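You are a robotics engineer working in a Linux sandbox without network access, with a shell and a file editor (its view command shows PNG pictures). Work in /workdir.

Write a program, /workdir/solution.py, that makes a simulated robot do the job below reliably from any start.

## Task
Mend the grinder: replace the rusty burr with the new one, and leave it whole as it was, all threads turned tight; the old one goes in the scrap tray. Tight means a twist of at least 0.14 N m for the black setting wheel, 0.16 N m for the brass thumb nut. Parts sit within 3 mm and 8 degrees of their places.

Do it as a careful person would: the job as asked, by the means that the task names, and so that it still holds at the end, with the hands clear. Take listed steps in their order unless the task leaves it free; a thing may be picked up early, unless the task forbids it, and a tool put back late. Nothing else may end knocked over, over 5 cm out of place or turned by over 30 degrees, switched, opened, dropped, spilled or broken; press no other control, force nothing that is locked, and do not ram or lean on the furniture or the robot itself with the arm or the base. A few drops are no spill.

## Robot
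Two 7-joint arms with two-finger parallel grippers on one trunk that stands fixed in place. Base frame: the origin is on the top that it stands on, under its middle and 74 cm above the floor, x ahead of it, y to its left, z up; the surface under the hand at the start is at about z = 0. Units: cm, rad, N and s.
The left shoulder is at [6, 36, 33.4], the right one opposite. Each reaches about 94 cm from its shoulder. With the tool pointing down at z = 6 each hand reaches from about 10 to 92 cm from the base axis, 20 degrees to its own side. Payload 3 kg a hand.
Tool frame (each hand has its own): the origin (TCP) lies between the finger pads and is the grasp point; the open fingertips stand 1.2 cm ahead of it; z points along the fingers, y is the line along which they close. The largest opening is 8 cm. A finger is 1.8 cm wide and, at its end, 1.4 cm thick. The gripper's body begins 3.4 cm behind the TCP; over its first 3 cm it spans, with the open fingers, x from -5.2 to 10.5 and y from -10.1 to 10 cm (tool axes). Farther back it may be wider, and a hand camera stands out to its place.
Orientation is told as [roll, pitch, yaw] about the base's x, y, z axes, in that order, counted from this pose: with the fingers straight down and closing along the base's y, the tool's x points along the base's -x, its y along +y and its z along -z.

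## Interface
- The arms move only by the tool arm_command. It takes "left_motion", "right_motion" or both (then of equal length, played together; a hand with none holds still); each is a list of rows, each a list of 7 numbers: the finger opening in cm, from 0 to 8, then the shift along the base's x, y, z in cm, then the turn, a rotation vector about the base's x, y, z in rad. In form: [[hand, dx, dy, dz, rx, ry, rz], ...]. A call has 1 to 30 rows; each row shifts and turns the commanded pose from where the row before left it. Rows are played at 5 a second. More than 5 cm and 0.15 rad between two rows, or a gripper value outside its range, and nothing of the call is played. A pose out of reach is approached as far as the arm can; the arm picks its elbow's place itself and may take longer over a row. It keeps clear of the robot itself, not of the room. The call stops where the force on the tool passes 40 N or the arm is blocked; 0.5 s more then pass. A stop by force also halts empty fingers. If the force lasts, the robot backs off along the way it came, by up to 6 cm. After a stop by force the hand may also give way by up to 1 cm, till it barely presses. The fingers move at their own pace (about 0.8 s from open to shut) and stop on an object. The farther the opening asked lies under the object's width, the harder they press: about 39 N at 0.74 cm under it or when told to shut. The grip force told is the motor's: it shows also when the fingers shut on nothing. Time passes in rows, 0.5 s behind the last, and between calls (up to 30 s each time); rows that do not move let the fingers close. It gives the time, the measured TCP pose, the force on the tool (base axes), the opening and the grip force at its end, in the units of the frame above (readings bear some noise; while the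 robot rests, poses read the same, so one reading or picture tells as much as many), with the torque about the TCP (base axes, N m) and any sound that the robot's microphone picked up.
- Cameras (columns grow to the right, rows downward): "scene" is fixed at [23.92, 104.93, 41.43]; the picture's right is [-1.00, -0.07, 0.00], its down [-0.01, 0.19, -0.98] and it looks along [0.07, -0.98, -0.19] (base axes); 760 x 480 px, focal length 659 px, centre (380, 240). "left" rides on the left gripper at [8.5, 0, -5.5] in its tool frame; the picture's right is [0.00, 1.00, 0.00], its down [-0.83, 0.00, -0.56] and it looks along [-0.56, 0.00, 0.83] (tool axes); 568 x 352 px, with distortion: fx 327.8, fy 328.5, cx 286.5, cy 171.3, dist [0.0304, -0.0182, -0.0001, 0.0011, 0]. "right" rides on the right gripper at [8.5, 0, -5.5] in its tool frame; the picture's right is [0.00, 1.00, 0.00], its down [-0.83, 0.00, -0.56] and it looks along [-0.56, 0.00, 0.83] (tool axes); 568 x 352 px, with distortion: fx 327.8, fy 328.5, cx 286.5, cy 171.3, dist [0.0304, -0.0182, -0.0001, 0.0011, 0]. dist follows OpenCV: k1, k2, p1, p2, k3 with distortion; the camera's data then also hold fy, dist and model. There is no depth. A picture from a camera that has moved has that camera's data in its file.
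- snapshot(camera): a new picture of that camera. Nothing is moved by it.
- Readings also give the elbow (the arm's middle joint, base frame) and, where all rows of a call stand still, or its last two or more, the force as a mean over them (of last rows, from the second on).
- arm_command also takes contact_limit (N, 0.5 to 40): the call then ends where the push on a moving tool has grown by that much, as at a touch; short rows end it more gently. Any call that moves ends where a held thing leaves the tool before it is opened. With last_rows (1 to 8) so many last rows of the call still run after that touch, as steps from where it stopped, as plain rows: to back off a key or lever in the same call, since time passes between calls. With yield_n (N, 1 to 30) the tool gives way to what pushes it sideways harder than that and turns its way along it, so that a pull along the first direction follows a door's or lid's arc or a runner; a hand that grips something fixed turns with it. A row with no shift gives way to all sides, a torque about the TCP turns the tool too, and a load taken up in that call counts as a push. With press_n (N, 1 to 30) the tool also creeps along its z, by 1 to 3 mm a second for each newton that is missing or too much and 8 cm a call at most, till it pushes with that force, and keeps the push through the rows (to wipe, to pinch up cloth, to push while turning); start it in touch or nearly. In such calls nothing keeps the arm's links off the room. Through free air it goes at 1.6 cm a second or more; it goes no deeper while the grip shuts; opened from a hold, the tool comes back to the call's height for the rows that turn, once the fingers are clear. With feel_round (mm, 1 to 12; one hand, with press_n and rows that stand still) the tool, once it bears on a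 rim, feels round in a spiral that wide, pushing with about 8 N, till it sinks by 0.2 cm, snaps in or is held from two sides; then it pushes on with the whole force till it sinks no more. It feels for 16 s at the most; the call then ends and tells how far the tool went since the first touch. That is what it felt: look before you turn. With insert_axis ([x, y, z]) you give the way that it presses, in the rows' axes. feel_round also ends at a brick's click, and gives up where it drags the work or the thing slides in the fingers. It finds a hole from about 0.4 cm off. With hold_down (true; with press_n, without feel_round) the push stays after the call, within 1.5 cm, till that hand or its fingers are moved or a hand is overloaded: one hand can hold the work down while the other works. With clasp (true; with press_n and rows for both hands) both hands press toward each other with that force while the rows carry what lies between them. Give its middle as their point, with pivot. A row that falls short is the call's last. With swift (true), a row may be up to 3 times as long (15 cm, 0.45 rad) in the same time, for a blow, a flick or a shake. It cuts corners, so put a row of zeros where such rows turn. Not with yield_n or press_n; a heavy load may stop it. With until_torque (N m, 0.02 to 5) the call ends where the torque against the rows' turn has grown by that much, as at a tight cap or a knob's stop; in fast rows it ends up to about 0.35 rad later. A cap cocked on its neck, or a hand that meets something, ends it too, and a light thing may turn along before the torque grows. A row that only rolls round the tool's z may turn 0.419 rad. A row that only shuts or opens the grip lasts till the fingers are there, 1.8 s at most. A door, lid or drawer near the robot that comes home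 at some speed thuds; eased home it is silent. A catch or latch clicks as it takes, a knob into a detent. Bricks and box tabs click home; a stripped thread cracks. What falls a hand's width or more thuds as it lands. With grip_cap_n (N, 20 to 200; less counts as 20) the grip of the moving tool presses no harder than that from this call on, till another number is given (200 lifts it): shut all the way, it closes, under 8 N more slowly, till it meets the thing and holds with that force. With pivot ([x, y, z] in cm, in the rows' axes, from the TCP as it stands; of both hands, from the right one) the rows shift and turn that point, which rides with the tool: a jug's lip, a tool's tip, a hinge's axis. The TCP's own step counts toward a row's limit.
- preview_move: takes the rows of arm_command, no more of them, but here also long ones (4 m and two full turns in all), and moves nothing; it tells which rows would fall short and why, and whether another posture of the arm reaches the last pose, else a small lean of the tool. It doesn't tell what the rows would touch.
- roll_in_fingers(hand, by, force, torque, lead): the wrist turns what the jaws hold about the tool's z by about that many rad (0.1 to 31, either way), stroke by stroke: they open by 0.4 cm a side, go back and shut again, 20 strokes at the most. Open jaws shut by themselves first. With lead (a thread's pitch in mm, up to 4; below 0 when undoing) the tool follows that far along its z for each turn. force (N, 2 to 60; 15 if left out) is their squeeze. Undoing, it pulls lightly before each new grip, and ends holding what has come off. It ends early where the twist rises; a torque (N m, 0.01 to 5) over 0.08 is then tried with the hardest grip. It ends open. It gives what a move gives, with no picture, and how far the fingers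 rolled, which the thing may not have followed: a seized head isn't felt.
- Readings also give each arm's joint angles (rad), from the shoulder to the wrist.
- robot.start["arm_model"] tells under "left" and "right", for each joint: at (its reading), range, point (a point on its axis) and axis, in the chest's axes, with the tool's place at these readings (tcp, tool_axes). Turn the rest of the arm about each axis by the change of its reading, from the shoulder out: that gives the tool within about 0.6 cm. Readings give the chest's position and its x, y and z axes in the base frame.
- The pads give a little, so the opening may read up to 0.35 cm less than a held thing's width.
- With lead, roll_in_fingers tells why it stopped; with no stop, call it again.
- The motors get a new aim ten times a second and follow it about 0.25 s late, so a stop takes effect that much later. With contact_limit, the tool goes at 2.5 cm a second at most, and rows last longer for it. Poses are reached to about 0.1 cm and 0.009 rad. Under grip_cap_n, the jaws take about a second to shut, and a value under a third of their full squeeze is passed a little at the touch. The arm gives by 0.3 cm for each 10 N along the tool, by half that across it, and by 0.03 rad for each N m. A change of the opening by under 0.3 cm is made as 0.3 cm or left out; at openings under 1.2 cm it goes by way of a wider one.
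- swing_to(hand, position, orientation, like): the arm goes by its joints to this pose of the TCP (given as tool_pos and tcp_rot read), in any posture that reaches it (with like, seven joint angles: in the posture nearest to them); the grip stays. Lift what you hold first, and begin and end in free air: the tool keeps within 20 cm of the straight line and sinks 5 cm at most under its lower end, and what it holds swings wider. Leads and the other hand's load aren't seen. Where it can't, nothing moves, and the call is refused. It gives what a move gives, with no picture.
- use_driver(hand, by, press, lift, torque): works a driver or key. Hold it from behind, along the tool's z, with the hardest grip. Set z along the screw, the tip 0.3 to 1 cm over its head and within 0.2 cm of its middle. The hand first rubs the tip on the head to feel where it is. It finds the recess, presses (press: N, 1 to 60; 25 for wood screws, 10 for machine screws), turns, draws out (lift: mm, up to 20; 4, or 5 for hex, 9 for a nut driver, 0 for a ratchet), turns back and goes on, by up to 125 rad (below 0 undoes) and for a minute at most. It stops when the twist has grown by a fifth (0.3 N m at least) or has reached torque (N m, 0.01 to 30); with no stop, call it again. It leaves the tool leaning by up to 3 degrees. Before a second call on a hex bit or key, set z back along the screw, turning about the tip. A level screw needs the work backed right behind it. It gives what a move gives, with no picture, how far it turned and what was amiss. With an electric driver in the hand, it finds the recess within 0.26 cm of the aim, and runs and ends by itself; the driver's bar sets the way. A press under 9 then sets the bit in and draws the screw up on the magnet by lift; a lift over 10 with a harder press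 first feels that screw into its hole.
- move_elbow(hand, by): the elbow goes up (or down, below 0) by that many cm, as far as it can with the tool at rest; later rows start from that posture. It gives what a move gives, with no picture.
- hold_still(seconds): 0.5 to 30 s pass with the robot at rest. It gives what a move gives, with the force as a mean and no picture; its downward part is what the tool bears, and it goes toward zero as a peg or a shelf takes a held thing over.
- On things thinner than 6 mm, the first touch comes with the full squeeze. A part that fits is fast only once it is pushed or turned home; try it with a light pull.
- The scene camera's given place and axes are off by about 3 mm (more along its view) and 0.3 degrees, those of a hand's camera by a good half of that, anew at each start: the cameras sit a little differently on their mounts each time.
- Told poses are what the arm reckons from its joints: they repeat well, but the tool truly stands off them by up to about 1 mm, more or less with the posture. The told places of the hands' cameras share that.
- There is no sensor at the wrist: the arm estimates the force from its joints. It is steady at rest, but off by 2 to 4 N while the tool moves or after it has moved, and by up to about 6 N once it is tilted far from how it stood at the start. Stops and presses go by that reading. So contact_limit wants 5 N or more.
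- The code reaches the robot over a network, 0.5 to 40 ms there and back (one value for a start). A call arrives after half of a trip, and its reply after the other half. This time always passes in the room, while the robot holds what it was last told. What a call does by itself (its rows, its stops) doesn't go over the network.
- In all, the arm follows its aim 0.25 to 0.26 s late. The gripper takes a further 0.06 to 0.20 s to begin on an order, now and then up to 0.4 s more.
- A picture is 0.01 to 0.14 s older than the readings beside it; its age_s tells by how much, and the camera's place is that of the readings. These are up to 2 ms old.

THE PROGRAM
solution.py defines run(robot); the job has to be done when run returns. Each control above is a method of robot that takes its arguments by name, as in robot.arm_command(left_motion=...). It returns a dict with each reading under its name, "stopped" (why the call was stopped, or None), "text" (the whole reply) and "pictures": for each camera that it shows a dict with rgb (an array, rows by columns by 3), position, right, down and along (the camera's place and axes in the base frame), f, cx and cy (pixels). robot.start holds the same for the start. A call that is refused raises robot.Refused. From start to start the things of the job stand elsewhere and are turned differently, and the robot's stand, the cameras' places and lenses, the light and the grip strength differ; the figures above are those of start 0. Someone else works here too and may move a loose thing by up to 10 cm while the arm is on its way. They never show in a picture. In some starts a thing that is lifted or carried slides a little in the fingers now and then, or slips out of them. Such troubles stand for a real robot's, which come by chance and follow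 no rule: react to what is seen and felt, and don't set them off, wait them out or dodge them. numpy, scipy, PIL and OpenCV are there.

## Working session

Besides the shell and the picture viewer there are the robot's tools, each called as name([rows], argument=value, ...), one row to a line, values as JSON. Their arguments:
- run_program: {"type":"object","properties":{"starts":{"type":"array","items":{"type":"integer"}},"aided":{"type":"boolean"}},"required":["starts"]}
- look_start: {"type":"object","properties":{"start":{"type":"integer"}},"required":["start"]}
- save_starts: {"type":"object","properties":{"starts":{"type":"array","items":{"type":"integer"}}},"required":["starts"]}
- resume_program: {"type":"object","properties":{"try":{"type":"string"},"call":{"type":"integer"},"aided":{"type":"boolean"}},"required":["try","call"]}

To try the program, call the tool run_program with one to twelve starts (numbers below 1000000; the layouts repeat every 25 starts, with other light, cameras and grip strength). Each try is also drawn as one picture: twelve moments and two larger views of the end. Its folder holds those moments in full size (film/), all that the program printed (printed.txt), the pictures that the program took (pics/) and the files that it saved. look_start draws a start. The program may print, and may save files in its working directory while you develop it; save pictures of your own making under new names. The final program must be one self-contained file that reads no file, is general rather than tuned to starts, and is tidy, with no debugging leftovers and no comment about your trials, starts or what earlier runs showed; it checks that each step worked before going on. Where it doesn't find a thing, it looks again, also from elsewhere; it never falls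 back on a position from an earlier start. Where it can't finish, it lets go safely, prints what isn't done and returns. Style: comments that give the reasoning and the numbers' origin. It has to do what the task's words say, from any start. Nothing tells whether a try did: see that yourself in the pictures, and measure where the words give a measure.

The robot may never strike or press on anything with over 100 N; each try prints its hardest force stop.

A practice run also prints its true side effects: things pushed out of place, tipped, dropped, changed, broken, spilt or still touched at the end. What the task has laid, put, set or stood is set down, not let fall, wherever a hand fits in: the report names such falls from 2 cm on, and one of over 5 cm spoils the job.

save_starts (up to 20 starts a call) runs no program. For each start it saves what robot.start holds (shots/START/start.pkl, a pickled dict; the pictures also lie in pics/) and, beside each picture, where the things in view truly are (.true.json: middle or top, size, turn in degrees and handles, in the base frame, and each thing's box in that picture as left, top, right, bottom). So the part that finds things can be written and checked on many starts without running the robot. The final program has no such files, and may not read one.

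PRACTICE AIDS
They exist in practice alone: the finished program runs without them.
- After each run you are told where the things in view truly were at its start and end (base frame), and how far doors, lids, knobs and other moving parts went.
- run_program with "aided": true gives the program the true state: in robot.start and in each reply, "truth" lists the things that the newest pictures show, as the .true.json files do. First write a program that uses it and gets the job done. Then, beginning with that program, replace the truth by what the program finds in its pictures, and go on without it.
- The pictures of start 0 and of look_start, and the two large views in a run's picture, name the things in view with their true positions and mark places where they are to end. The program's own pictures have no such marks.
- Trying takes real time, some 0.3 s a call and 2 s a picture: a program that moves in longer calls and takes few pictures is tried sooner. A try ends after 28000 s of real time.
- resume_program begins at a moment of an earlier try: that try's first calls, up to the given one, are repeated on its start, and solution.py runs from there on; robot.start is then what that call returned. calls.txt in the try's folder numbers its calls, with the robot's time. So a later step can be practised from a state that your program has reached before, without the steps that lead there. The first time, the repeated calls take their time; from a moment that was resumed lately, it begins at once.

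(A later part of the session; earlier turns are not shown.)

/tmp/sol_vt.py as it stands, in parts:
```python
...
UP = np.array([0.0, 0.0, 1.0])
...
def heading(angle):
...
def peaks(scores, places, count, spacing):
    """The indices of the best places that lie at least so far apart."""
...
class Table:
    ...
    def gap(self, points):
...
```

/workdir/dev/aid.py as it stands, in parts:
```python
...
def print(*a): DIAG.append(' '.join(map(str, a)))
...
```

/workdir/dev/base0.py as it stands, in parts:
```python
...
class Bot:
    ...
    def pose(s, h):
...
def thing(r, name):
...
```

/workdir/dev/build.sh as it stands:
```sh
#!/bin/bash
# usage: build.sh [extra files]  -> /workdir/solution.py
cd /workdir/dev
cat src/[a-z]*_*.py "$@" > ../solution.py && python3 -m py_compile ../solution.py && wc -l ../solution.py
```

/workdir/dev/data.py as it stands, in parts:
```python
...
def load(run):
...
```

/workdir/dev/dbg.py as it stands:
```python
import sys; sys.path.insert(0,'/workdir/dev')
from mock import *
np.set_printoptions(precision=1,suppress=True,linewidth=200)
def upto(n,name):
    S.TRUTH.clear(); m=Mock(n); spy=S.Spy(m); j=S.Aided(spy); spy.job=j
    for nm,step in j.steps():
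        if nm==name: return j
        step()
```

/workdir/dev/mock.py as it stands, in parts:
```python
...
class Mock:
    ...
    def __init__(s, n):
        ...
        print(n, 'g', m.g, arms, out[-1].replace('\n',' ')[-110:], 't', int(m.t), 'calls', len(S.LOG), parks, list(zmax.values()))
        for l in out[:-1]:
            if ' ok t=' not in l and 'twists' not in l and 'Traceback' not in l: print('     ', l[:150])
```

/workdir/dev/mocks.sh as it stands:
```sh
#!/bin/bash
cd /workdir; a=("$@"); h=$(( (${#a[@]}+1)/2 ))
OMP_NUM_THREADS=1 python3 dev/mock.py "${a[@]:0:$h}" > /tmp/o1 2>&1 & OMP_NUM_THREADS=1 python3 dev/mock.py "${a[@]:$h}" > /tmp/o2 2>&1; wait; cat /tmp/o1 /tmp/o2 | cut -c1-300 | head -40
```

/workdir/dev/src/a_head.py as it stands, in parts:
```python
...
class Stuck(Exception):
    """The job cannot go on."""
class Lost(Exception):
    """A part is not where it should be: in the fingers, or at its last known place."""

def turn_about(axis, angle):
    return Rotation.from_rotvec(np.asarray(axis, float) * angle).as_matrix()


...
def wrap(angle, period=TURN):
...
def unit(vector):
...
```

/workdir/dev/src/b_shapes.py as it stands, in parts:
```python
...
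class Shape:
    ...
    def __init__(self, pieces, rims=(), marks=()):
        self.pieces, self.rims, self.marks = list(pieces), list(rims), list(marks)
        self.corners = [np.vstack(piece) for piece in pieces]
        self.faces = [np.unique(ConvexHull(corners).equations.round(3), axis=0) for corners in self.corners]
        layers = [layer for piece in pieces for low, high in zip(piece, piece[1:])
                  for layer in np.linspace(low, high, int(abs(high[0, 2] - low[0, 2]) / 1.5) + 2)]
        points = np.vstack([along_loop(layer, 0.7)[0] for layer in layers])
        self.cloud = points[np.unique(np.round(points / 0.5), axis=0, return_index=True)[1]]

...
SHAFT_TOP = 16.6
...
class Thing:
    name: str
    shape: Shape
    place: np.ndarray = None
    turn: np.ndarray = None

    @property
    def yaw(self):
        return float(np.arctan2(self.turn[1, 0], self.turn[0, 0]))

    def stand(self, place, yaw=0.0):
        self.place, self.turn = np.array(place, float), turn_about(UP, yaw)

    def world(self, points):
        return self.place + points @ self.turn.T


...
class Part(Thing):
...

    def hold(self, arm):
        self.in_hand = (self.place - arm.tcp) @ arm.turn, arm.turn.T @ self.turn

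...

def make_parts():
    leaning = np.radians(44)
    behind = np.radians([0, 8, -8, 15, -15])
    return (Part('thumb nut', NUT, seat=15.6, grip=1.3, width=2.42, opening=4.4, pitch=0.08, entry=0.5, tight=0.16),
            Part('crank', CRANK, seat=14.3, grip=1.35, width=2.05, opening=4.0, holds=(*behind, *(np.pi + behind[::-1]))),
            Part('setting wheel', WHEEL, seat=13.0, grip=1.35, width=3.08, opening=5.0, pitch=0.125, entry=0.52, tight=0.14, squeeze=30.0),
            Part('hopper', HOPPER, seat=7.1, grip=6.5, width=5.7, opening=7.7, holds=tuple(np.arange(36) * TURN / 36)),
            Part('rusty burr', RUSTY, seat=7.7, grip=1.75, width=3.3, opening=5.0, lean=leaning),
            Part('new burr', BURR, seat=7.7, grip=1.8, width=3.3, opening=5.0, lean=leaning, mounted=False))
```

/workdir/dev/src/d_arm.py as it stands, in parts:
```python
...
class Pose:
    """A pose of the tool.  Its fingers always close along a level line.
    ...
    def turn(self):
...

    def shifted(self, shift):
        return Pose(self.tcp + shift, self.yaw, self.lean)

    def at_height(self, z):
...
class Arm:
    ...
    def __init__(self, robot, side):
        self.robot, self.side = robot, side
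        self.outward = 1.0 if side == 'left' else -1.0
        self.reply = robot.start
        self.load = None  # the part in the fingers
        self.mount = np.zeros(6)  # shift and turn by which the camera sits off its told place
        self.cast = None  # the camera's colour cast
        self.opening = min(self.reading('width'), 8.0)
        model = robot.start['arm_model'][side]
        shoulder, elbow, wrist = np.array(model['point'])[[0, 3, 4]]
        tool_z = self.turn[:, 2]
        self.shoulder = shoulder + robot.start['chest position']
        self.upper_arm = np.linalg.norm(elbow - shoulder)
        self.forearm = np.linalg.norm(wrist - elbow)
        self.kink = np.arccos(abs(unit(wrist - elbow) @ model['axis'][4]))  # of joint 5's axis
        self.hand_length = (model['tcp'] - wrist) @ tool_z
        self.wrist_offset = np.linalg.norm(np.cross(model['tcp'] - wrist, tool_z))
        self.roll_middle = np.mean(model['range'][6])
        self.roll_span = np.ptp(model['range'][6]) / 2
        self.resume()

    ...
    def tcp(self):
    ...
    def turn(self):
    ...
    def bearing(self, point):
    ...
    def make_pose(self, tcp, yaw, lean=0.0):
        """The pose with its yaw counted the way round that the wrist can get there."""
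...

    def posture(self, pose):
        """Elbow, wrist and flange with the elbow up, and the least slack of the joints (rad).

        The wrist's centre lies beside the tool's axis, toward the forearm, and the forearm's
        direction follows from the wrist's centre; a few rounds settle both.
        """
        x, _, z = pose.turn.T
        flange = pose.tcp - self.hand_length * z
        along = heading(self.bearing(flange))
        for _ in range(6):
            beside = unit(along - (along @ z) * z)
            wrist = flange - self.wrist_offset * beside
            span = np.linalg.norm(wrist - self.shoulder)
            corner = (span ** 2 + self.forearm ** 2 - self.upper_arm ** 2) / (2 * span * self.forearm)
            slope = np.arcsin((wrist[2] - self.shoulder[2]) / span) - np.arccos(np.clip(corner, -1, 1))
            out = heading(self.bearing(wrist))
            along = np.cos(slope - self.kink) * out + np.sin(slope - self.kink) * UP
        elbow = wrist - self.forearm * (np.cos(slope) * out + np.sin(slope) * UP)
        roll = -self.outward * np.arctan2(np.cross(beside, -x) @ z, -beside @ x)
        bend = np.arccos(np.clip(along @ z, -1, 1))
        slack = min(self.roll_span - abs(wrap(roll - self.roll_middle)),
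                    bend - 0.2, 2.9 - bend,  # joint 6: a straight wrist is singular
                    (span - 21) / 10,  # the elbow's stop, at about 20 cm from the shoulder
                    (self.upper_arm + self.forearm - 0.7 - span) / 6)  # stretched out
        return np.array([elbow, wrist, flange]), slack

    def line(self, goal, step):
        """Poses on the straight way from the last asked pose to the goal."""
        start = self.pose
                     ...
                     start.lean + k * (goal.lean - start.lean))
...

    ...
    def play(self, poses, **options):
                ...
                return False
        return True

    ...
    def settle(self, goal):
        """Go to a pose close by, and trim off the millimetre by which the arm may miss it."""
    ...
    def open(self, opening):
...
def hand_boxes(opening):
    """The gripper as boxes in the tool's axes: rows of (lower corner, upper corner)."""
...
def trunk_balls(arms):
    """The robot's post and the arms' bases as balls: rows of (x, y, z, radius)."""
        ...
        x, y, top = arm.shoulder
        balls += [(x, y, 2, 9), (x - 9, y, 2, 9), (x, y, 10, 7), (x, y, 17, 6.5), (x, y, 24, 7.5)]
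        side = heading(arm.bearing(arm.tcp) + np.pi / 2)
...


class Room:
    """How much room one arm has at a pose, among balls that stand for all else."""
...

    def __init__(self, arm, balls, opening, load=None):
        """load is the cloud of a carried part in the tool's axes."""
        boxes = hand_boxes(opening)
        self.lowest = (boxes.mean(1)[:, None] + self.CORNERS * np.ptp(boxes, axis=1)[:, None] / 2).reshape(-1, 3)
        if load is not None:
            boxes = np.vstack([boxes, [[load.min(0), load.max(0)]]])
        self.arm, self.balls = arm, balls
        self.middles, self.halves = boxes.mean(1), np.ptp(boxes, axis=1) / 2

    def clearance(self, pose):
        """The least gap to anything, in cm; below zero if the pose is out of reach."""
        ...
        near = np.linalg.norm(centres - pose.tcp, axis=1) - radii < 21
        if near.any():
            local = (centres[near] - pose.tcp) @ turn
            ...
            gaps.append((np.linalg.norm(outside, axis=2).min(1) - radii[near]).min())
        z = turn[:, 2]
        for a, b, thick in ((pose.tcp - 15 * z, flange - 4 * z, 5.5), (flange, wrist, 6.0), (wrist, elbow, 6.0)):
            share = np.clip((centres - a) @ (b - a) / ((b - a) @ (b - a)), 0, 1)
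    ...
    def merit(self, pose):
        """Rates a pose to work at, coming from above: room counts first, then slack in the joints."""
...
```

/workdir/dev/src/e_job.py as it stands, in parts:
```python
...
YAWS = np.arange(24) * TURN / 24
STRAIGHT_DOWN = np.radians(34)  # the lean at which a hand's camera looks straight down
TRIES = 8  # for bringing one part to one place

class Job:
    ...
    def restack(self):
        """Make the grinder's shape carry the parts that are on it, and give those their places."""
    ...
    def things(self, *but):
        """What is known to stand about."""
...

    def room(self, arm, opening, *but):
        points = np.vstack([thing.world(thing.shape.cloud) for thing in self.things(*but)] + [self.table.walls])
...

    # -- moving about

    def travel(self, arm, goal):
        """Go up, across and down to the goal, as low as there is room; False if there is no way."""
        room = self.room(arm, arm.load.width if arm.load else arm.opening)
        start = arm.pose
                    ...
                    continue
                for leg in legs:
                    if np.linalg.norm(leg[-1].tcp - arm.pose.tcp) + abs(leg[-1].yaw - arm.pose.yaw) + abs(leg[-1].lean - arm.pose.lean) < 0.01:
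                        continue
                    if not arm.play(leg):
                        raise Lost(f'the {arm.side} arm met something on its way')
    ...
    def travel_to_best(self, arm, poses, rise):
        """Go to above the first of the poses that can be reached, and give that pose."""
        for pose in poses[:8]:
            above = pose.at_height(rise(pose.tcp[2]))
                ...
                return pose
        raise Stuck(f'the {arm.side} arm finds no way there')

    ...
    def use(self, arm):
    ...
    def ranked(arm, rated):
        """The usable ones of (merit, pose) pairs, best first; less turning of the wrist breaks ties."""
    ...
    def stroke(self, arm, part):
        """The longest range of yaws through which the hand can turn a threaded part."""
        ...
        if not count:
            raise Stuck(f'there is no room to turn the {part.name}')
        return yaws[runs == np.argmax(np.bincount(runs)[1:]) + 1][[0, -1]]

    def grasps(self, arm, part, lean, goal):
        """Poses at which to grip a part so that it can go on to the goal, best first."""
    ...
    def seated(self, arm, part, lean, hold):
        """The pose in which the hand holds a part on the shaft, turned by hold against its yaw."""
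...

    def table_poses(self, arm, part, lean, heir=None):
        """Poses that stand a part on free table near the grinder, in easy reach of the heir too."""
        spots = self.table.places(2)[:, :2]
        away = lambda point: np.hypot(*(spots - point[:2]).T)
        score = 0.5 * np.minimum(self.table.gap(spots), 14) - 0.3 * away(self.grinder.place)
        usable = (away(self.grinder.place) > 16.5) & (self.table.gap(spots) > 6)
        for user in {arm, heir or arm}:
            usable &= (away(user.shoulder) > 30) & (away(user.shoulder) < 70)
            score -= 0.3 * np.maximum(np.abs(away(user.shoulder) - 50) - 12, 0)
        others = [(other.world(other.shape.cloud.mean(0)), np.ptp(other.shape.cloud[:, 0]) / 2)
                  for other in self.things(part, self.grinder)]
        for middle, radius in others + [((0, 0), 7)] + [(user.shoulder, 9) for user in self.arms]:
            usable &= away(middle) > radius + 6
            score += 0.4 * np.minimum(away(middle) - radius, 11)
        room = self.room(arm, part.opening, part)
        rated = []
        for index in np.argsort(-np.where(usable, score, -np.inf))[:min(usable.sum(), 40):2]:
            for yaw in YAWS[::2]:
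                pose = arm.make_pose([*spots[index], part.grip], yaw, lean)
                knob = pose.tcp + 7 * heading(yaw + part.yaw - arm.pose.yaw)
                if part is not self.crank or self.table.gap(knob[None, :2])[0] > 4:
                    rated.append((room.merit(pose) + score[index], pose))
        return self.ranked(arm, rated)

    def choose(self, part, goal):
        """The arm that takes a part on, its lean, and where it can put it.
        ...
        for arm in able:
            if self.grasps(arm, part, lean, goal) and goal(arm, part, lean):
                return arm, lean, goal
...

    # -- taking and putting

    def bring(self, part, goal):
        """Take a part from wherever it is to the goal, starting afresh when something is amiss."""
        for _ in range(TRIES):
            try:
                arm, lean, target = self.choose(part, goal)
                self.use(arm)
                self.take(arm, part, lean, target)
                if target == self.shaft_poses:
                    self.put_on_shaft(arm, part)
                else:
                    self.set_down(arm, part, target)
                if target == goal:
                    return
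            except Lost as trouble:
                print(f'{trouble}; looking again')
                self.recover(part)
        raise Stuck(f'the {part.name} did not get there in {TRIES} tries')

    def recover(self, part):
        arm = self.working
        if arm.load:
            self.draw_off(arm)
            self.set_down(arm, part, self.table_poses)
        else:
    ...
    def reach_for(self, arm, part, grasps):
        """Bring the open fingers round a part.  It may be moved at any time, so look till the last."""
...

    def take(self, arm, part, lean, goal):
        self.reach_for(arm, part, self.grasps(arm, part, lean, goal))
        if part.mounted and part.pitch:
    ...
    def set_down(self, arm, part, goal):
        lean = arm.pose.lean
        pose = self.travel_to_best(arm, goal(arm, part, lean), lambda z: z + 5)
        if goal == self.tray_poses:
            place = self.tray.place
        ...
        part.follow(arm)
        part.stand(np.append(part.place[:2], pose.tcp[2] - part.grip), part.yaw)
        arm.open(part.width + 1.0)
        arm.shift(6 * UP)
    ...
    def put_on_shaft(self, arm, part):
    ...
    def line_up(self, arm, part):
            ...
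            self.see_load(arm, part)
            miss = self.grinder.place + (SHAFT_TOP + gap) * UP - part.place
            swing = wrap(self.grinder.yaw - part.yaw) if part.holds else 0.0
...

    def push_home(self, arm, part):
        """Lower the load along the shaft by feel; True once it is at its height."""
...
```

```bash
cd /workdir; python3 - <<'E'
f='/workdir/dev/src/e_job.py'; s=open(f).read()
a=s.index("    def table_poses("); b=s.index("    def choose(")
s=s[:a]+'''    def table_poses(self, arm, part, lean, heir=None):
        """Poses that stand a part on free table, near the grinder and in easy reach of the heir too."""
        spots = self.table.cells[ndimage.binary_erosion(self.table.top, iterations=4)]
        away = lambda point: np.hypot(*(spots - point).T[:2])
        scores = 0.5 * np.minimum(self.table.gap(spots), 14) - 0.25 * np.maximum(away(self.grinder.place), 19)
        for user in {arm, heir or arm}:
            scores -= 0.4 * np.maximum(np.abs(away(user.shoulder) - 50) - 12, 0)
        # The gripper is 21 cm long: count room up to 11 cm from all that stands about, and 14 from the robot.
        bounds = [(thing.world(thing.shape.cloud.mean(0)), np.ptp(thing.shape.cloud[:, 0]) / 2, 11) for thing in self.things(part)]
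        bounds += [(np.zeros(3), 7, 14)] + [(user.shoulder, 11, 14) for user in self.arms]
        for middle, radius, plenty in bounds:
            scores += np.where(away(middle) > radius + 5, 0.4 * np.minimum(away(middle) - radius, plenty), -np.inf)
        room = self.room(arm, part.opening, part)
        rated = []
        for index in peaks(scores, spots, 40, 4.0):
            poses = [arm.make_pose(spots[index] + part.grip * UP, yaw, lean) for yaw in YAWS]
            if part is self.crank:  # its knob needs the table under it, too
                knobs = [pose.tcp + 9 * heading(pose.yaw + part.yaw - arm.pose.yaw) for pose in poses]
                poses = [pose for pose, gap in zip(poses, self.table.gap(np.array(knobs))) if gap > 4]
            rated += [(room.merit(pose) + scores[index], pose) for pose in self.ranked(arm, [(room.merit(pose), pose) for pose in poses])[:4:3]]
            if len(rated) >= 12:
                break
        return self.ranked(arm, rated)

'''+s[b:]
s=s.replace("for pose in poses[:8]:","for pose in poses[:12]:")
open(f,'w').write(s)
f='/workdir/dev/src/d_arm.py'; s=open(f).read()
s=s.replace("(x, y, 17, 6.5), (x, y, 24, 7.5)]","(x, y, 15, 6), (x, y, 20, 6), (x, y, 25, 6)]")
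open(f,'w').write(s)
E
dev/build.sh aid.py;  dev/mocks.sh 25 26 28 30 33 35 38 39 42 44 45 49
```

```text
1414 ../solution.py
25 g [27.8 21.3] rrrrrr STOPPED put on the new burr: the right arm finds no way there t 318 calls 231 {'thumb n': [35, 10], 'crank': [12, 17], 'setting': [43, 14], 'hopper': [20, 8], 'new bur': [32, 1]} [19, 19, 19, 24, 34, 9]
26 g [27.5 -7.2] lllllr STOPPED put on the new burr: the right arm finds no way there t 323 calls 241 {'thumb n': [13, -16], 'crank': [28, -24], 'setting': [41, -15], 'hopper': [22, -23], 'new bur': [22, 17]} [19, 19, 19, 24, 19, 30]
28 g [25.  -4.4] lllllr STOPPED put on the new burr: the right arm finds no way there t 319 calls 240 {'thumb n': [38, -17], 'crank': [27, -22], 'setting': [14, -16], 'hopper': [22, -17], 'new bur': [25, 20]} [19, 19, 19, 24, 22, 6]
30 g [11.9 15.6] rrrrrr STOPPED put on the new burr: the right arm finds no way there t 285 calls 205 {'thumb n': [30, 14], 'crank': [28, 21], 'setting': [36, 7], 'hopper': [23, 6]} [19, 19, 19, 24, 22]
33 g [ 21.8 -12.5] lllllr STOPPED put on the new burr: the right arm finds no way there t 330 calls 241 {'thumb n': [37, -22], 'crank': [29, -28], 'setting': [32, -33], 'hopper': [9, -11], 'new bur': [42, -46]} [19, 19, 19, 24, 40, 42]
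35 g [22.4 20.1] rrrrr STOPPED put the rusty burr in the tray: the right arm finds no way there t 278 calls 205 {'thumb n': [35, 7], 'crank': [39, 16], 'setting': [38, 23], 'hopper': [24, 5], 'rusty b': [26, -4]} [22, 19, 19, 24, 28]
38 g [13.2 16.3] rrrrrr STOPPED put on the new burr: the right arm finds no way there t 303 calls 227 {'thumb n': [31, 17], 'crank': [34, 8], 'setting': [27, 22], 'hopper': [20, 7], 'new bur': [20, -6]} [19, 19, 19, 24, 19, 9]
39 g [ 18.8 -15.8] lllllr STOPPED put on the new burr: no hand can get at the new burr t 292 calls 218 {'thumb n': [35, -19], 'crank': [30, -29], 'setting': [34, -8], 'hopper': [30, -2]} [22, 19, 19, 24, 40]
42 g [17.1 14. ] rrrrrr STOPPED put on the new burr: the right arm finds no way there t 305 calls 228 {'thumb n': [35, 8], 'crank': [37, 14], 'setting': [26, 21], 'hopper': [36, 0], 'new bur': [23, -6]} [19, 19, 19, 24, 22, 12]
44 g [20.4 20.7] rrrrrr STOPPED put on the new burr: the right arm finds no way there t 329 calls 231 {'thumb n': [36, 12], 'crank': [37, 24], 'setting': [39, 6], 'hopper': [22, 6], 'new bur': [30, -3]} [19, 19, 19, 24, 31, 33]
45 g [ 17.8 -16.2] lllllr STOPPED put on the new burr: the right arm finds no way there t 324 calls 241 {'thumb n': [36, -18], 'crank': [30, -28], 'setting': [34, -11], 'hopper': [30, -2], 'new bur': [44, -40]} [19, 19, 19, 24, 22, 42]
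49 g [ 18.9 -23.8] lllll STOPPED put the rusty burr in the tray: the left arm finds no way there t 348 calls 275 {'thumb n': [35, -19], 'crank': [29, -11], 'setting': [34, -31], 'hopper': [13, -12], 'rusty b': [24, -2]} [19, 19, 19, 24, 22]
```

```bash
cd /workdir; cat > /tmp/t.py <<'E'
import sys; sys.path.insert(0,'/workdir/dev')
from dbg import *
for n in map(int,sys.argv[1:]):
    j=upto(n,'take off the thumb nut')
    for p in j.parts: p.mounted=False; p.place=None if p is not j.new else p.place
    j.restack(); L=j.new.lean
    for arm in j.arms:
        s=f'{n} {arm.side[0]}'
        def row(room,f):
            o=''
            for y in S.YAWS:
                p=f(y); sl=arm.posture(p)[1]; m=room.merit(p)
                o+='j' if sl<.1 else '_' if p.tcp[2]+(room.lowest@p.turn[2]).min()<-.05 else 'x' if m==-np.inf else str(int(m))
            return o
        s+=' shaft '+row(j.room(arm,5,j.grinder),lambda y:j.seated(arm,j.new,L,j.grinder.yaw-y))
        s+=' new '+row(j.room(arm,5,j.new),lambda y:arm.make_pose(j.new.place+1.8*S.UP,y,L))
        s+=' tray '+row(j.room(arm,4.3),lambda y:arm.make_pose(j.tray.place+2*S.heading(y)+2.15*S.UP,y,L))
        s+=' tray0 '+row(j.room(arm,4.3),lambda y:arm.make_pose(j.tray.place+2.15*S.UP,y,0))
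        print(s)
E
python3 /tmp/t.py 25 26 30 35 39 49 2>&1 | tail -14 | cut -c1-200
```

```text
25 l shaft 55555xjjjjjjjjjx55555555 new xxxxxx23222xxxxxxxxxxxxx tray xxx32xxxxxxxxxx3xxxxx32x tray0 jjjjjjjjjjjjjjjjjjjjjjjj
25 r shaft 55555453xxxx354xjjj45555 new jjjjjjjjjj3xxxjjjjxxxxjj tray xxx32xxxxxxxxxxxxxxxx32x tray0 jjjjjjjjjjjjjjjjjjjjjjjj
26 l shaft xxxxxxxxxx4555555555554x new xx23333xxxxxxxxxxxxxxx23 tray jjjjxxxjjjjxxxjjjjjjjjjj tray0 jjjjjjjjjjjjjjjjjjjjjjjj
26 r shaft xxxxxxx45555554xx4555555 new xx33333xxxxxxxxxxxxxxx23 tray xxxxxxxx222xxx122xxx232x tray0 jjjjjjjjjjjjjjjjjjjjjjjj
30 l shaft 4jjjjjjjjjjjjjxxx4544555 new 33xxxxxxxxjjjjxxxxx3xxxx tray xxxxxx2jjxxx3xxxxjjjjjjx tray0 3332jjj33333333333333333
30 r shaft 5554xxxxxxxxx3xxxjjx3455 new jjjjjjjjjjxxxxxjjjj2xxxx tray xxxxxx32xxxxxxjxxx32xxxx tray0 jjjjjjjjjjjjjjjjjjjjjjjj
35 l shaft 555xjjjjjjjjjjjx55555555 new xxxxxxxxxx2xxxxxxxxxxxxx tray xxxxxx1xjxxx2xxxxxjjjjjx tray0 3333jjj23333333333333333
35 r shaft 555555xxxxxxx554jjj45555 new jjjjjjjjjjjjxxxjjjxxxxjj tray 3xxxxx3xxxxx2xxxxx2xxxxx tray0 jjjjjjjjjjjjjjjjjjjjjjjj
39 l shaft 555454xjx3343xxxxxx45555 new xxx222xxxxxxxxxxxxxxxxxx tray jjjjjxxjjjxxxjjjjjjjjjjj tray0 jjjjjjjjjjjjjjjjjjjjjjjj
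39 r shaft 5555555554xjjjjjjjjjjj45 new xxx332xxxxxxxxxxxxxxxxxx tray xxxxxxxxxxxxxxx2xxxxx3xx tray0 jjjjjjjjjjjjjjjjjjjjjjjj
49 l shaft 555544jjj2xxxxxxxxxxx455 new xxx32x2xxxxxxxxxxx2xxx2x tray jjjjxxxjjjxxxjjjjjjjjjjj tray0 jjjjjjjjjjjjjjjjjjjjjjjj
49 r shaft 4555554jjjjjjjjjjjjjjjjx new xxx32x2xxxxxxxxxxx2xxx2x tray xxxxxxxxxxxxxxx2xxxxxxxx tray0 jjjjjjjjjjjjjjjjjjjjjjjj
```

```bash
cd /workdir
python3 - <<'E'
f='/workdir/dev/src/d_arm.py'; s=open(f).read()
a=s.index("    def posture(self"); b=s.index("    def line(self")
s=s[:a]+'''    def posture(self, pose):
        """Roughly: elbow, wrist and flange with the elbow up, and the least slack of the joints (rad).

        The wrist's centre lies beside the tool's axis, toward the forearm, and the forearm's
        slope follows from the wrist's centre; a few rounds settle both.  Joint 6 bends 0.58 rad
        past straight, so the wrist keeps its side till the forearm is about that much steeper.
        """
        x, _, z = pose.turn.T
        flange = pose.tcp - self.hand_length * z
        along = heading(self.bearing(flange))
        for _ in range(4):
            beside = unit(along - (along @ z) * z)
            wrist = flange - self.wrist_offset * beside
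            span = np.linalg.norm(wrist - self.shoulder)
            corner = (span ** 2 + self.forearm ** 2 - self.upper_arm ** 2) / (2 * span * self.forearm)
            slope = np.arcsin((wrist[2] - self.shoulder[2]) / span) - np.arccos(np.clip(corner, -1, 1))
            out = heading(self.bearing(wrist))
            along = np.cos(slope + 0.3) * out + np.sin(slope + 0.3) * UP
        elbow = wrist - self.forearm * (np.cos(slope) * out + np.sin(slope) * UP)
        roll = -self.outward * np.arctan2(np.cross(beside, -x) @ z, -beside @ x)
        slack = min(self.roll_span - abs(wrap(roll - self.roll_middle)),
                    np.arccos(np.clip(along @ z, -1, 1)) - 0.1,  # joint 6's stop
                    (span - 21) / 10,  # the elbow's stop, at about 20 cm from the shoulder
                    (self.upper_arm + self.forearm - 0.7 - span) / 6)  # stretched out
        return np.array([elbow, wrist, flange]), slack

'''+s[b:]
s=s.replace("        self.kink = np.arccos(abs(unit(wrist - elbow) @ model['axis'][4]))  # of joint 5's axis\n","")
s=s.replace('''    def shifted(self, shift):
        return Pose(''','''    def near(self, other):
        return np.linalg.norm(self.tcp - other.tcp) + abs(self.yaw - other.yaw) + abs(self.lean - other.lean) < 0.01

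    def shifted(self, shift):
        return Pose(''')
open(f,'w').write(s)

f='/workdir/dev/src/a_head.py'; s=open(f).read()
s=s.replace('''def turn_about''','''class NoWay(Lost):
    """An arm cannot get to where it was meant to go."""


def turn_about''',1)
open(f,'w').write(s)

f='/workdir/dev/src/b_shapes.py'; s=open(f).read()
a=s.index("    def hold(self, arm):"); b=s.index("def make_parts")
s=s[:a]+'''    def hold(self, tool):
        """Note where the part sits in the axes of a tool that grips it as it stands."""
        self.in_hand = (self.place - tool.tcp) @ tool.turn, tool.turn.T @ self.turn

    def follow(self, tool):
        self.place, self.turn = tool.tcp + tool.turn @ self.in_hand[0], tool.turn @ self.in_hand[1]

    def held_cloud(self):
        return self.in_hand[0] + self.shape.cloud @ self.in_hand[1].T

    def upright_lean(self):
        """The lean of the hand at which the held part stands upright."""
        x, _, z = self.in_hand[1][:, 2]
        return float(np.arctan2(x, -z))


'''+s[b:]
s=s.replace('''    def stand(self, place, yaw=0.0):''','''    @property
    def tilt(self):
        return float(np.arccos(np.clip(self.turn[2, 2], -1, 1)))

    @property
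    def middle(self):
        return self.world((self.shape.cloud.min(0) + self.shape.cloud.max(0)) / 2)

    def stand(self, place, yaw=0.0):''')
open(f,'w').write(s)

f='/workdir/dev/src/e_job.py'; s=open(f).read()
def cut(a,b,new):
    global s
    i=s.index(a); j=s.index(b,i); s=s[:i]+new+s[j:]
cut("    def room(self","    # -- moving about",'''    def room(self, arm, opening, *but, load=None):
        points = np.vstack([thing.world(thing.shape.cloud) for thing in self.things(*but, load)] + [self.table.walls])
        balls = np.vstack([np.pad(points, ((0, 0), (0, 1))), trunk_balls(self.arms)])
        return Room(arm, balls, opening, load and load.held_cloud())

''')
s=s.replace("self.room(arm, arm.load.width if arm.load else arm.opening)","self.room(arm, arm.load.width if arm.load else arm.opening, load=arm.load)")
cut("                for leg in legs:\n","                return True",'''                for leg in legs:
                    if not leg[-1].near(arm.pose) and not arm.play(leg):
                        raise Lost(f'the {arm.side} arm met something on its way')
''')
s=s.replace("raise Stuck(f'the {arm.side} arm finds no way there')","raise NoWay(f'the {arm.side} arm finds no way there')")
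s=s.replace("raise Stuck(f'there is no room to turn the {part.name}')","raise NoWay(f'there is no room to turn the {part.name}')")
cut("    def grasps(self","    def table_poses(",'''    def grasps(self, arm, part, for_shaft):
        """Poses at which to grip a part, best first; for_shaft, only those with which it can go on there."""
        tcp = part.place + part.grip * UP
        if part.mounted and part.pitch:
            return [Pose(tcp, yaw) for yaw in np.linspace(*self.stroke(arm, part), 5)]
        # The palm would meet the shaft's top, so a burr goes on and off it in a leaning hand.
        lean = part.lean if part.mounted or for_shaft else 0.0
        under = self.grinder if part.mounted else self.board if 0.3 < part.place[2] < 1 else None
        room = self.room(arm, part.opening, part, under)
        rated, at_shaft = [], None
        for hold in part.holds or YAWS:
            pose = arm.make_pose(tcp, part.yaw - hold, lean)
            merit = room.merit(pose)
            if for_shaft and merit > -np.inf:
                if part.holds or at_shaft is None:
                    part.hold(pose)
                    at_shaft = max(merit for merit, _ in self.rate_shaft(arm, part))
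                merit = min(merit, at_shaft) + 0.2 * merit
            if part is self.crank:  # best squarely across the bar, with the knob away from the camera
                merit -= 4 * abs(wrap(hold, np.pi)) + 3 * (np.cos(hold) < 0)
            rated.append((merit, pose))
        return self.ranked(arm, rated)

    def seated(self, arm, part, yaw, height):
        """The pose in which the hand holds a part upright on the shaft's line, at that height."""
        lean = part.upright_lean()
        if part.holds:  # the part's own yaw counts, so the hand's follows from it
            ahead = Pose(UP, 0.0, lean).turn @ part.in_hand[1][:, 0]
            yaw = self.grinder.yaw - np.arctan2(ahead[1], ahead[0])
        return arm.make_pose(self.grinder.place + height * UP - Pose(UP, yaw, lean).turn @ part.in_hand[0], yaw, lean)

    def rate_shaft(self, arm, part):
        room = self.room(arm, part.width + 1, self.grinder, load=part)
        poses = [self.seated(arm, part, yaw, part.seat + part.entry) for yaw in ([0.0] if part.holds else YAWS)]
        return [(min(room.merit(pose), room.merit(pose.shifted((SHAFT_TOP - part.seat - 6) * UP)) if part.lean else np.inf), pose)
                for pose in poses]

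    def shaft_poses(self, arm, part):
        return self.ranked(arm, self.rate_shaft(arm, part))

    @staticmethod
    def landing(arm, part, spot, yaw, lean):
        """The pose in which the held part just touches down on a spot."""
        turn = Pose(UP, yaw, lean).turn
        offset = np.append(turn[:2] @ part.in_hand[0], (part.held_cloud() @ turn[2]).min())
        return arm.make_pose(spot - offset, yaw, lean)

    def tray_poses(self, arm, part):
        """A leaning hand is low at its back; so near the rim it leans less, and the burr rocks upright."""
        room = self.room(arm, part.width + 1, load=part)
        rated = []
        for lean in {np.clip(part.upright_lean(), 0, most) for most in (0.0, 0.3, 0.55)}:
            for yaw in self.tray.yaw + YAWS:
                pose = self.landing(arm, part, self.tray.place + 0.4 * UP, yaw, lean)
                rated.append((room.merit(pose) + lean, pose))
        return self.ranked(arm, rated)

''')
cut("    def table_poses(","        spots = self.table.cells",'''    def table_poses(self, arm, part, heir=None):
        """Poses that stand a part on free table near the grinder, where the heir can take it up for the shaft."""
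        heir = heir or (self.mechanic if not part.lean else arm)
''')
s=s.replace("{arm, heir or arm}","{arm, heir}")
cut("        room = self.room(arm, part.opening, part)\n        rated = []\n        for index in peaks","    # -- taking and putting",'''        room, heirs_room = self.room(arm, part.opening, load=part), self.room(heir, part.opening, part)
        lean = np.clip(part.upright_lean(), *TABLE_LEANS)
        rated = []
        for index in peaks(scores, spots, 40, 4.0):
            poses = [self.landing(arm, part, spots[index], yaw, lean) for yaw in YAWS]
            if part is self.crank:  # its knob needs the table under it, too
                knobs = np.array([pose.tcp + pose.turn @ part.in_hand[1] @ [9, 0, 0] for pose in poses])
                poses = [pose for pose, gap in zip(poses, self.table.gap(knobs)) if gap > 4]
            if heir is not arm or part.lean != lean:
                merits = [heirs_room.merit(heir.make_pose(spots[index] + part.grip * UP, yaw, part.lean)) for yaw in YAWS]
                scores[index] += np.sort(merits)[-3]  # with a choice of ways, as the robot may refuse some
            best = self.ranked(arm, [(room.merit(pose) + scores[index], pose) for pose in poses])
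            rated += [(room.merit(pose) + scores[index], pose) for pose in best[:4:3]]
            if len(rated) >= 12:
                break
        return self.ranked(arm, rated)

    def choose(self, part, goal, barred):
        """The arm that takes a part on, its grasps, and where it puts the part.

        If no arm reaches both the part and the goal, one stands it down for the other.
        """
        first = self.working if part.lean else self.mechanic
        arms = sorted(self.arms, key=lambda arm: arm is not first)
        for arm in arms:
            if (arm, 'take') in barred or (arm, 'put') in barred or (goal == self.shaft_poses and not part.lean and arm is not first):
                continue
            grasps = self.grasps(arm, part, goal == self.shaft_poses)
            if grasps:
                part.hold(grasps[0])
                if goal(arm, part):
                    return arm, grasps, goal
        for arm, other in (arms, arms[::-1]):
            grasps = (arm, 'take') not in barred and self.grasps(arm, part, False)
            if grasps:
                part.hold(Pose(part.place + part.grip * UP, 0.0, part.lean))
                heirs = [heir for heir in arms[::-1] if (heir, 'put') not in barred and goal(heir, part)]
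                heir = self.mechanic if self.mechanic in heirs or not heirs else heirs[0]
                return arm, grasps, lambda *how: self.table_poses(*how, heir)
        raise Stuck(f'no hand can get at the {part.name}')

''')
cut("    def bring(self","    def recover(",'''    def bring(self, part, goal):
        """Take a part from wherever it is to the goal, starting afresh when something is amiss."""
        barred = set()  # what the robot has refused, though the rough model of the arms allows it
        for _ in range(TRIES):
            arm, grasps, target = self.choose(part, goal, barred)
            try:
                self.use(arm)
                self.take(arm, part, grasps)
                barred -= {(arm, 'take') for arm in self.arms}
                if target == self.shaft_poses:
                    self.put_on_shaft(arm, part)
                else:
                    self.set_down(arm, part, target)
                if target == goal:
                    return
            except Lost as trouble:
                print(f'{trouble}; looking again')
                if isinstance(trouble, NoWay):
                    barred.add((arm, 'put' if arm.load else 'take'))
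                self.recover(part)
        raise Stuck(f'the {part.name} did not get there in {TRIES} tries')

''')
s=s.replace('''    def take(self, arm, part, lean, goal):
        self.reach_for(arm, part, self.grasps(arm, part, lean, goal))''','''    def take(self, arm, part, grasps):
        self.reach_for(arm, part, grasps)''')
s=s.replace("        lean = arm.pose.lean\n        pose = self.travel_to_best(arm, goal(arm, part, lean)","        pose = self.travel_to_best(arm, goal(arm, part)").replace("goal(arm, part, lean)","goal(arm, part)")
s=s.replace("        part.stand(np.append(part.place[:2], pose.tcp[2] - part.grip), part.yaw)\n","        part.stand(np.append(part.place[:2], 0.4 * (goal == self.tray_poses)), part.yaw)\n")
s=s.replace('''        lean = arm.pose.lean
        above = lambda z: SHAFT_TOP + 1.3 + part.grip
        self.travel_to_best(arm, self.shaft_poses(arm, part, lean), above)''','''        self.travel_to_best(arm, self.shaft_poses(arm, part), lambda z: z + SHAFT_TOP + 1.3 - part.seat - part.entry)''')
cut("            miss = self.grinder.place + (SHAFT_TOP + gap)","    def push_home",'''            goal = self.seated(arm, part, arm.pose.yaw, SHAFT_TOP + gap)
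            if np.linalg.norm(goal.tcp - arm.tcp) > 2.0:
                raise Lost('the grinder has moved')
            arm.settle(Pose(goal.tcp, arm.pose.yaw + wrap(goal.yaw - arm.pose.yaw), goal.lean))

''')
s=s.replace("TRIES = 8 ","TABLE_LEANS = np.radians([-20, 46])  # beyond these the camera, or the box opposite, meets the table\nTRIES = 8 ")
open(f,'w').write(s)
E
dev/build.sh aid.py;  dev/mocks.sh 25 26 28 30 33 35 38 39 42 44 45 49
```

```text
1463 ../solution.py
25 g [27.8 21.3] rrrrrr STOPPED put on the new burr: the new burr did not get there in 8 tries t 452 calls 381 {'thumb n': [29, 4], 'crank': [17, 8], 'setting': [35, 11], 'hopper': [11, 18], 'new bur': [33, -1]} [19, 19, 19, 24, 22, 36]
      the right arm finds no way there; looking again
         found new burr was [46. 11.  0.] {'name': 'new burr', 'centre': [np.float64(46.0), np.float64(11.000000000000016), np.float64(0.0)], 'yaw': np.floa
      the left arm finds no way there; looking again
         found new burr was [44. 40.  0.] {'name': 'new burr', 'centre': [np.float64(44.00000000000001), np.float64(40.000000000000014), np.float64(0.0)], '
26 g [27.5 -7.2] llllll STOPPED put on the new burr: the new burr did not get there in 8 tries t 445 calls 386 {'thumb n': [13, -16], 'crank': [28, -24], 'setting': [41, -15], 'hopper': [22, -23], 'new bur': [20, 12]} [19, 19, 19, 24, 22, 12]
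      the left arm finds no way there; looking again
         found new burr was [  7. -10.   0.] {'name': 'new burr', 'centre': [np.float64(6.999999999999999), np.float64(-10.0), np.float64(0.0)], 'yaw': np.f
      the right arm finds no way there; looking again
         found new burr was [22. 17.  0.] {'name': 'new burr', 'centre': [np.float64(22.0), np.float64(17.0), np.float64(0.0)], 'yaw': np.float64(75.0001753
28 g [25.  -4.4] llllll STOPPED put on the new burr: the new burr did not get there in 8 tries t 441 calls 379 {'thumb n': [38, -17], 'crank': [27, -22], 'setting': [11, -13], 'hopper': [20, -21], 'new bur': [27, 22]} [19, 19, 19, 24, 19, 45]
      the left arm finds no way there; looking again
         found new burr was [ 45. -11.   0.] {'name': 'new burr', 'centre': [np.float64(45.00000000000004), np.float64(-10.999999999999964), np.float64(0.0)
      the right arm finds no way there; looking again
         found new burr was [23. 13.  0.] {'name': 'new burr', 'centre': [np.float64(23.000103854386943), np.float64(13.001170696683053), np.float64(0.0)], 
30 g [11.9 15.6] rrrrrr STOPPED put on the new burr: the new burr did not get there in 8 tries t 454 calls 393 {'thumb n': [30, 14], 'crank': [24, 2], 'setting': [32, 2], 'hopper': [28, 21], 'new bur': [32, -7]} [19, 19, 19, 24, 22, 42]
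      the left arm finds no way there; looking again
         found new burr was [ 13. -12.   0.] {'name': 'new burr', 'centre': [np.float64(13.000000000000005), np.float64(-12.0), np.float64(0.0)], 'yaw': np.
      the right arm finds no way there; looking again
         found new burr was [ 29. -10.   0.] {'name': 'new burr', 'centre': [np.float64(29.000000000000007), np.float64(-9.999999999999956), np.float64(0.0)
33 g [ 21.8 -12.5] lllllr STOPPED put on the new burr: the new burr did not get there in 8 tries t 483 calls 411 {'thumb n': [33, -27], 'crank': [34, -19], 'setting': [28, -32], 'hopper': [7, -15], 'new bur': [41, -22]} [19, 19, 19, 30, 40, 42]
      the right arm finds no way there; looking again
         found new burr was [ 42. -46.   0.] {'name': 'new burr', 'centre': [np.float64(41.99889158810354), np.float64(-45.9995123561346), np.float64(0.0)],
      the left arm finds no way there; looking again
         found new burr was [ 42. -22.   0.] {'name': 'new burr', 'centre': [np.float64(41.99889158810354), np.float64(-21.999512356134595), np.float64(0.0)
35 g [22.4 20.1] rrrrrr STOPPED put on the new burr: the new burr did not get there in 8 tries t 462 calls 387 {'thumb n': [32, 4], 'crank': [21, 1], 'setting': [37, 12], 'hopper': [9, 11], 'new bur': [34, -3]} [22, 19, 19, 24, 22, 42]
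      the right arm finds no way there; looking again
         found new burr was [24.  9.  0.] {'name': 'new burr', 'centre': [np.float64(24.000000000000004), np.float64(8.999999999999986), np.float64(0.0)], '
      the left arm finds no way there; looking again
         found new burr was [41. 51.  0.] {'name': 'new burr', 'centre': [np.float64(41.000000000000014), np.float64(51.0), np.float64(0.0)], 'yaw': np.floa
38 g [13.2 16.3] rrrrrr STOPPED put on the new burr: the new burr did not get there in 8 tries t 454 calls 387 {'thumb n': [31, 13], 'crank': [24, 2], 'setting': [34, 1], 'hopper': [27, 22], 'new bur': [25, -7]} [19, 19, 19, 24, 19, 27]
      the right arm finds no way there; looking again
         found new burr was [21. -7.  0.] {'name': 'new burr', 'centre': [np.float64(21.000000000000043), np.float64(-7.000000000000031), np.float64(0.0)], 
      the left arm finds no way there; looking again
         found new burr was [ 17. -12.   0.] {'name': 'new burr', 'centre': [np.float64(17.000000000000036), np.float64(-12.000000000000036), np.float64(0.0
39 g [ 18.8 -15.8] lllll STOPPED put the rusty burr in the tray: the rusty burr did not get there in 8 tries t 434 calls 370 {'thumb n': [39, -20], 'crank': [30, -28], 'setting': [33, -15], 'hopper': [30, -3], 'rusty b': [21, 17]} [22, 19, 19, 24, 42]
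      the left arm finds no way there; looking again
         found rusty burr was [ 28. -22.   0.] {'name': 'rusty burr', 'centre': [np.float64(28.0), np.float64(-22.0), np.float64(0.0)], 'yaw': np.float64(-4
      the right arm finds no way there; looking again
         found rusty burr was [22. 17.  0.] {'name': 'rusty burr', 'centre': [np.float64(21.999991611264573), np.float64(16.999997420119428), np.float64(0.0
```

```bash
cd /workdir; python3 - <<'E'
f='/workdir/dev/src/d_arm.py'; s=open(f).read()
a=s.index("    def __init__(self, arm, balls"); b=s.index("    def clearance")
s=s[:a]+'''    def __init__(self, arm, balls, opening, load=None):
        boxes = hand_boxes(opening)
        self.corners = (boxes.mean(1)[:, None] + self.CORNERS * np.ptp(boxes, axis=1)[:, None] / 2).reshape(-1, 3)
        self.bodies = [(np.zeros(3), np.eye(3), boxes)]  # place and axes on the tool, and boxes in those axes
        if load:
            self.bodies.append((*load.in_hand, np.array([[corners.min(0), corners.max(0)] for corners in load.shape.corners])))
        self.arm, self.balls = arm, balls

'''+s[b:]
s=s.replace("self.lowest","self.corners")
a=s.index("        if near.any():"); b=s.index("        z = turn[:, 2]\n        for a, b, thick")
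s=s[:a]+'''        for place, axes, boxes in self.bodies if near.any() else ():
            local = (((centres[near] - pose.tcp) @ turn - place) @ axes)[:, None]
            outside = np.maximum(np.maximum(boxes[:, 0] - local, local - boxes[:, 1]), 0)
            gaps.append((np.sqrt((outside ** 2).sum(2).min(1)) - radii[near]).min())
'''+s[b:]
open(f,'w').write(s)
f='/workdir/dev/src/e_job.py'; s=open(f).read()
s=s.replace("load and load.held_cloud())","load)")
open(f,'w').write(s)
f='/workdir/dev/mock.py'; s=open(f).read()
s=s.replace("and 'Traceback' not in l: print('     ', l[:150])","and 'Traceback' not in l and 'found' not in l: msgs.append(l[:22])\n        if msgs: print('    ', msgs[:5])").replace("        for l in out[:-1]:","        msgs = []\n        for l in out[:-1]:")
open(f,'w').write(s)
E
dev/build.sh aid.py;  dev/mocks.sh 25 26 28 30 33 35 38 39 42 44 45 49
```

```text
1462 ../solution.py
25 g [27.8 21.3] rrrrrrrrrrrrrr DONE cpu 17 t 577 calls 434 {'thumb n': [29, 4], 'crank': [17, 8], 'setting': [35, 11], 'hopper': [11, 18]} [19, 19, 19, 24, 19, 19]
26 g [27.5 -7.2] llllllllllllll DONE cpu 14 t 570 calls 434 {'thumb n': [13, -16], 'crank': [28, -24], 'setting': [41, -15], 'hopper': [22, -23]} [19, 19, 19, 24, 19, 19]
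28 g [25.  -4.4] llllllllllllll DONE cpu 19 t 570 calls 434 {'thumb n': [38, -17], 'crank': [27, -22], 'setting': [11, -13], 'hopper': [16, -19]} [19, 19, 19, 24, 19, 19]
30 g [11.9 15.6] rrrrrrlrrrrrrr DONE cpu 19 t 611 calls 460 {'thumb n': [30, 14], 'crank': [24, 2], 'setting': [32, 2], 'hopper': [28, 21]} [19, 19, 19, 24, 22, 28]
33 g [ 21.8 -12.5] lllllrrlllllll DONE cpu 23 t 612 calls 462 {'thumb n': [33, -27], 'crank': [34, -19], 'setting': [28, -32], 'hopper': [7, -15]} [19, 19, 19, 30, 40, 22]
35 g [22.4 20.1] rrrrrrrrrrrrrr DONE cpu 16 t 579 calls 435 {'thumb n': [32, 4], 'crank': [21, 1], 'setting': [37, 12], 'hopper': [9, 11]} [22, 19, 19, 24, 19, 19]
38 g [13.2 16.3] rrrrrrrrrrrrrr DONE cpu 18 t 595 calls 440 {'thumb n': [31, 13], 'crank': [24, 2], 'setting': [34, 1], 'hopper': [27, 22]} [19, 19, 19, 24, 19, 40]
39 g [ 18.8 -15.8] lllll STOPPED put the rusty burr in the tray: the rusty burr did not get there in 8 tries t 428 calls 369 {'thumb n': [39, -20], 'crank': [30, -28], 'setting': [33, -15], 'hopper': [28, -7], 'rusty b': [25, 15]} [22, 19, 19, 24, 19]
     ['the left arm finds no ', 'the right arm finds no']
42 g [17.1 14. ] rrrrrrrrrrrrrr DONE cpu 21 t 580 calls 435 {'thumb n': [35, 8], 'crank': [28, -2], 'setting': [37, 14], 'hopper': [21, -1]} [19, 19, 19, 24, 37, 19]
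44 g [20.4 20.7] rrrrrrrrrrrrrr DONE cpu 19 t 599 calls 438 {'thumb n': [34, 8], 'crank': [21, 2], 'setting': [37, 22], 'hopper': [30, -3]} [19, 19, 19, 24, 22, 34]
45 g [ 17.8 -16.2] llllllllllllll DONE cpu 17 t 581 calls 434 {'thumb n': [36, -14], 'crank': [26, -2], 'setting': [32, -25], 'hopper': [22, 2]} [19, 19, 19, 24, 19, 19]
49 g [ 18.9 -23.8] lllll STOPPED put the rusty burr in the tray: no hand can get at the rusty burr t 346 calls 276 {'thumb n': [26, -8], 'crank': [35, -19], 'setting': [34, -33], 'hopper': [10, -11], 'rusty b': [35, -4]} [19, 19, 19, 24, 19]
     ['the left arm finds no ']
```

```bash
cd /workdir; cat > /tmp/t.py <<'E'
import sys; sys.path.insert(0,'/workdir/dev')
from dbg import *
f=lambda p:f'{p.tcp} y{p.yaw:.1f} l{p.lean:.2f}'
o=S.Job.travel_to_best
def tb(s,arm,poses,rise):
    try: return o(s,arm,poses,rise)
    except S.NoWay:
        room=s.room(arm,3.3,load=arm.load); print(' NOWAY',arm.side,len(poses),'from',f(arm.pose),[round(float(room.clearance(arm.pose.at_height(z))),1) for z in range(19,47,6)])
        for p in poses[:2]: print('   ',f(p),[round(float(room.clearance(p.at_height(z))),1) for z in range(7,47,6)])
        raise
S.Job.travel_to_best=tb
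c=S.Job.choose
def ch(s,part,goal,barred):
    r=c(s,part,goal,barred)
    if part.lean: print('choose',r[0].side,part.place,r[2]==goal,[(a.side,k) for a,k in barred])
    return r
S.Job.choose=ch; S.TRIES=3
for n in (39,49):
    j=upto(n,'put the rusty burr in the tray')
    try: j.bring(j.rusty,j.tray_poses)
    except S.Stuck as e: print(e, [len(j.grasps(a,j.rusty,False)) for a in j.arms], j.rusty.place)
E
python3 /tmp/t.py 2>&1 | tail -24 | cut -c1-160
```

```text
choose left [ 18.8 -15.8   7.7] True []
 NOWAY left 1 from [ 18.8 -15.8  19.7] y-1.1 l0.77 [0.7, 4.0, 4.0, 4.0, 4.0]
    [ 52.5 -34.3   2.4] y-3.5 l0.55 [0.6, 0.6, 0.6, 0.6, 0.6, 0.6, -1.0]
choose left [ 28. -22.   0.] False [('left', 'put')]
choose right [25. 11.  0.] True [('left', 'put')]
 NOWAY right 36 from [25.  11.   4.8] y0.0 l0.00 [3.6, 3.8, 3.8, 3.8, 4.0]
    [ 52.1 -34.2   2.2] y1.5 l0.00 [4.0, 4.0, 4.0, 4.0, 4.0, 4.0, 4.0]
    [ 52.1 -34.2   2.2] y1.5 l0.00 [4.0, 4.0, 4.0, 4.0, 4.0, 4.0, 4.0]
the rusty burr did not get there in 3 tries [0, 21] [22. 17.  0.]
choose left [ 18.9 -23.8   7.7] True []
 NOWAY left 5 from [ 18.9 -23.8  19.7] y-0.3 l0.77 [0.6, 2.6, 2.4, 4.0, 4.0]
    [ 51.2 -32.4   2.4] y-3.4 l0.55 [2.3, 2.4, 2.3, 2.4, 2.3, 2.4, 4.0]
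    [ 51.1 -32.5   2.4] y-3.6 l0.55 [0.3, 0.5, 0.3, 0.5, 0.3, 0.5, 3.5]
no hand can get at the rusty burr [0, 0] [35. -4.  0.]
```

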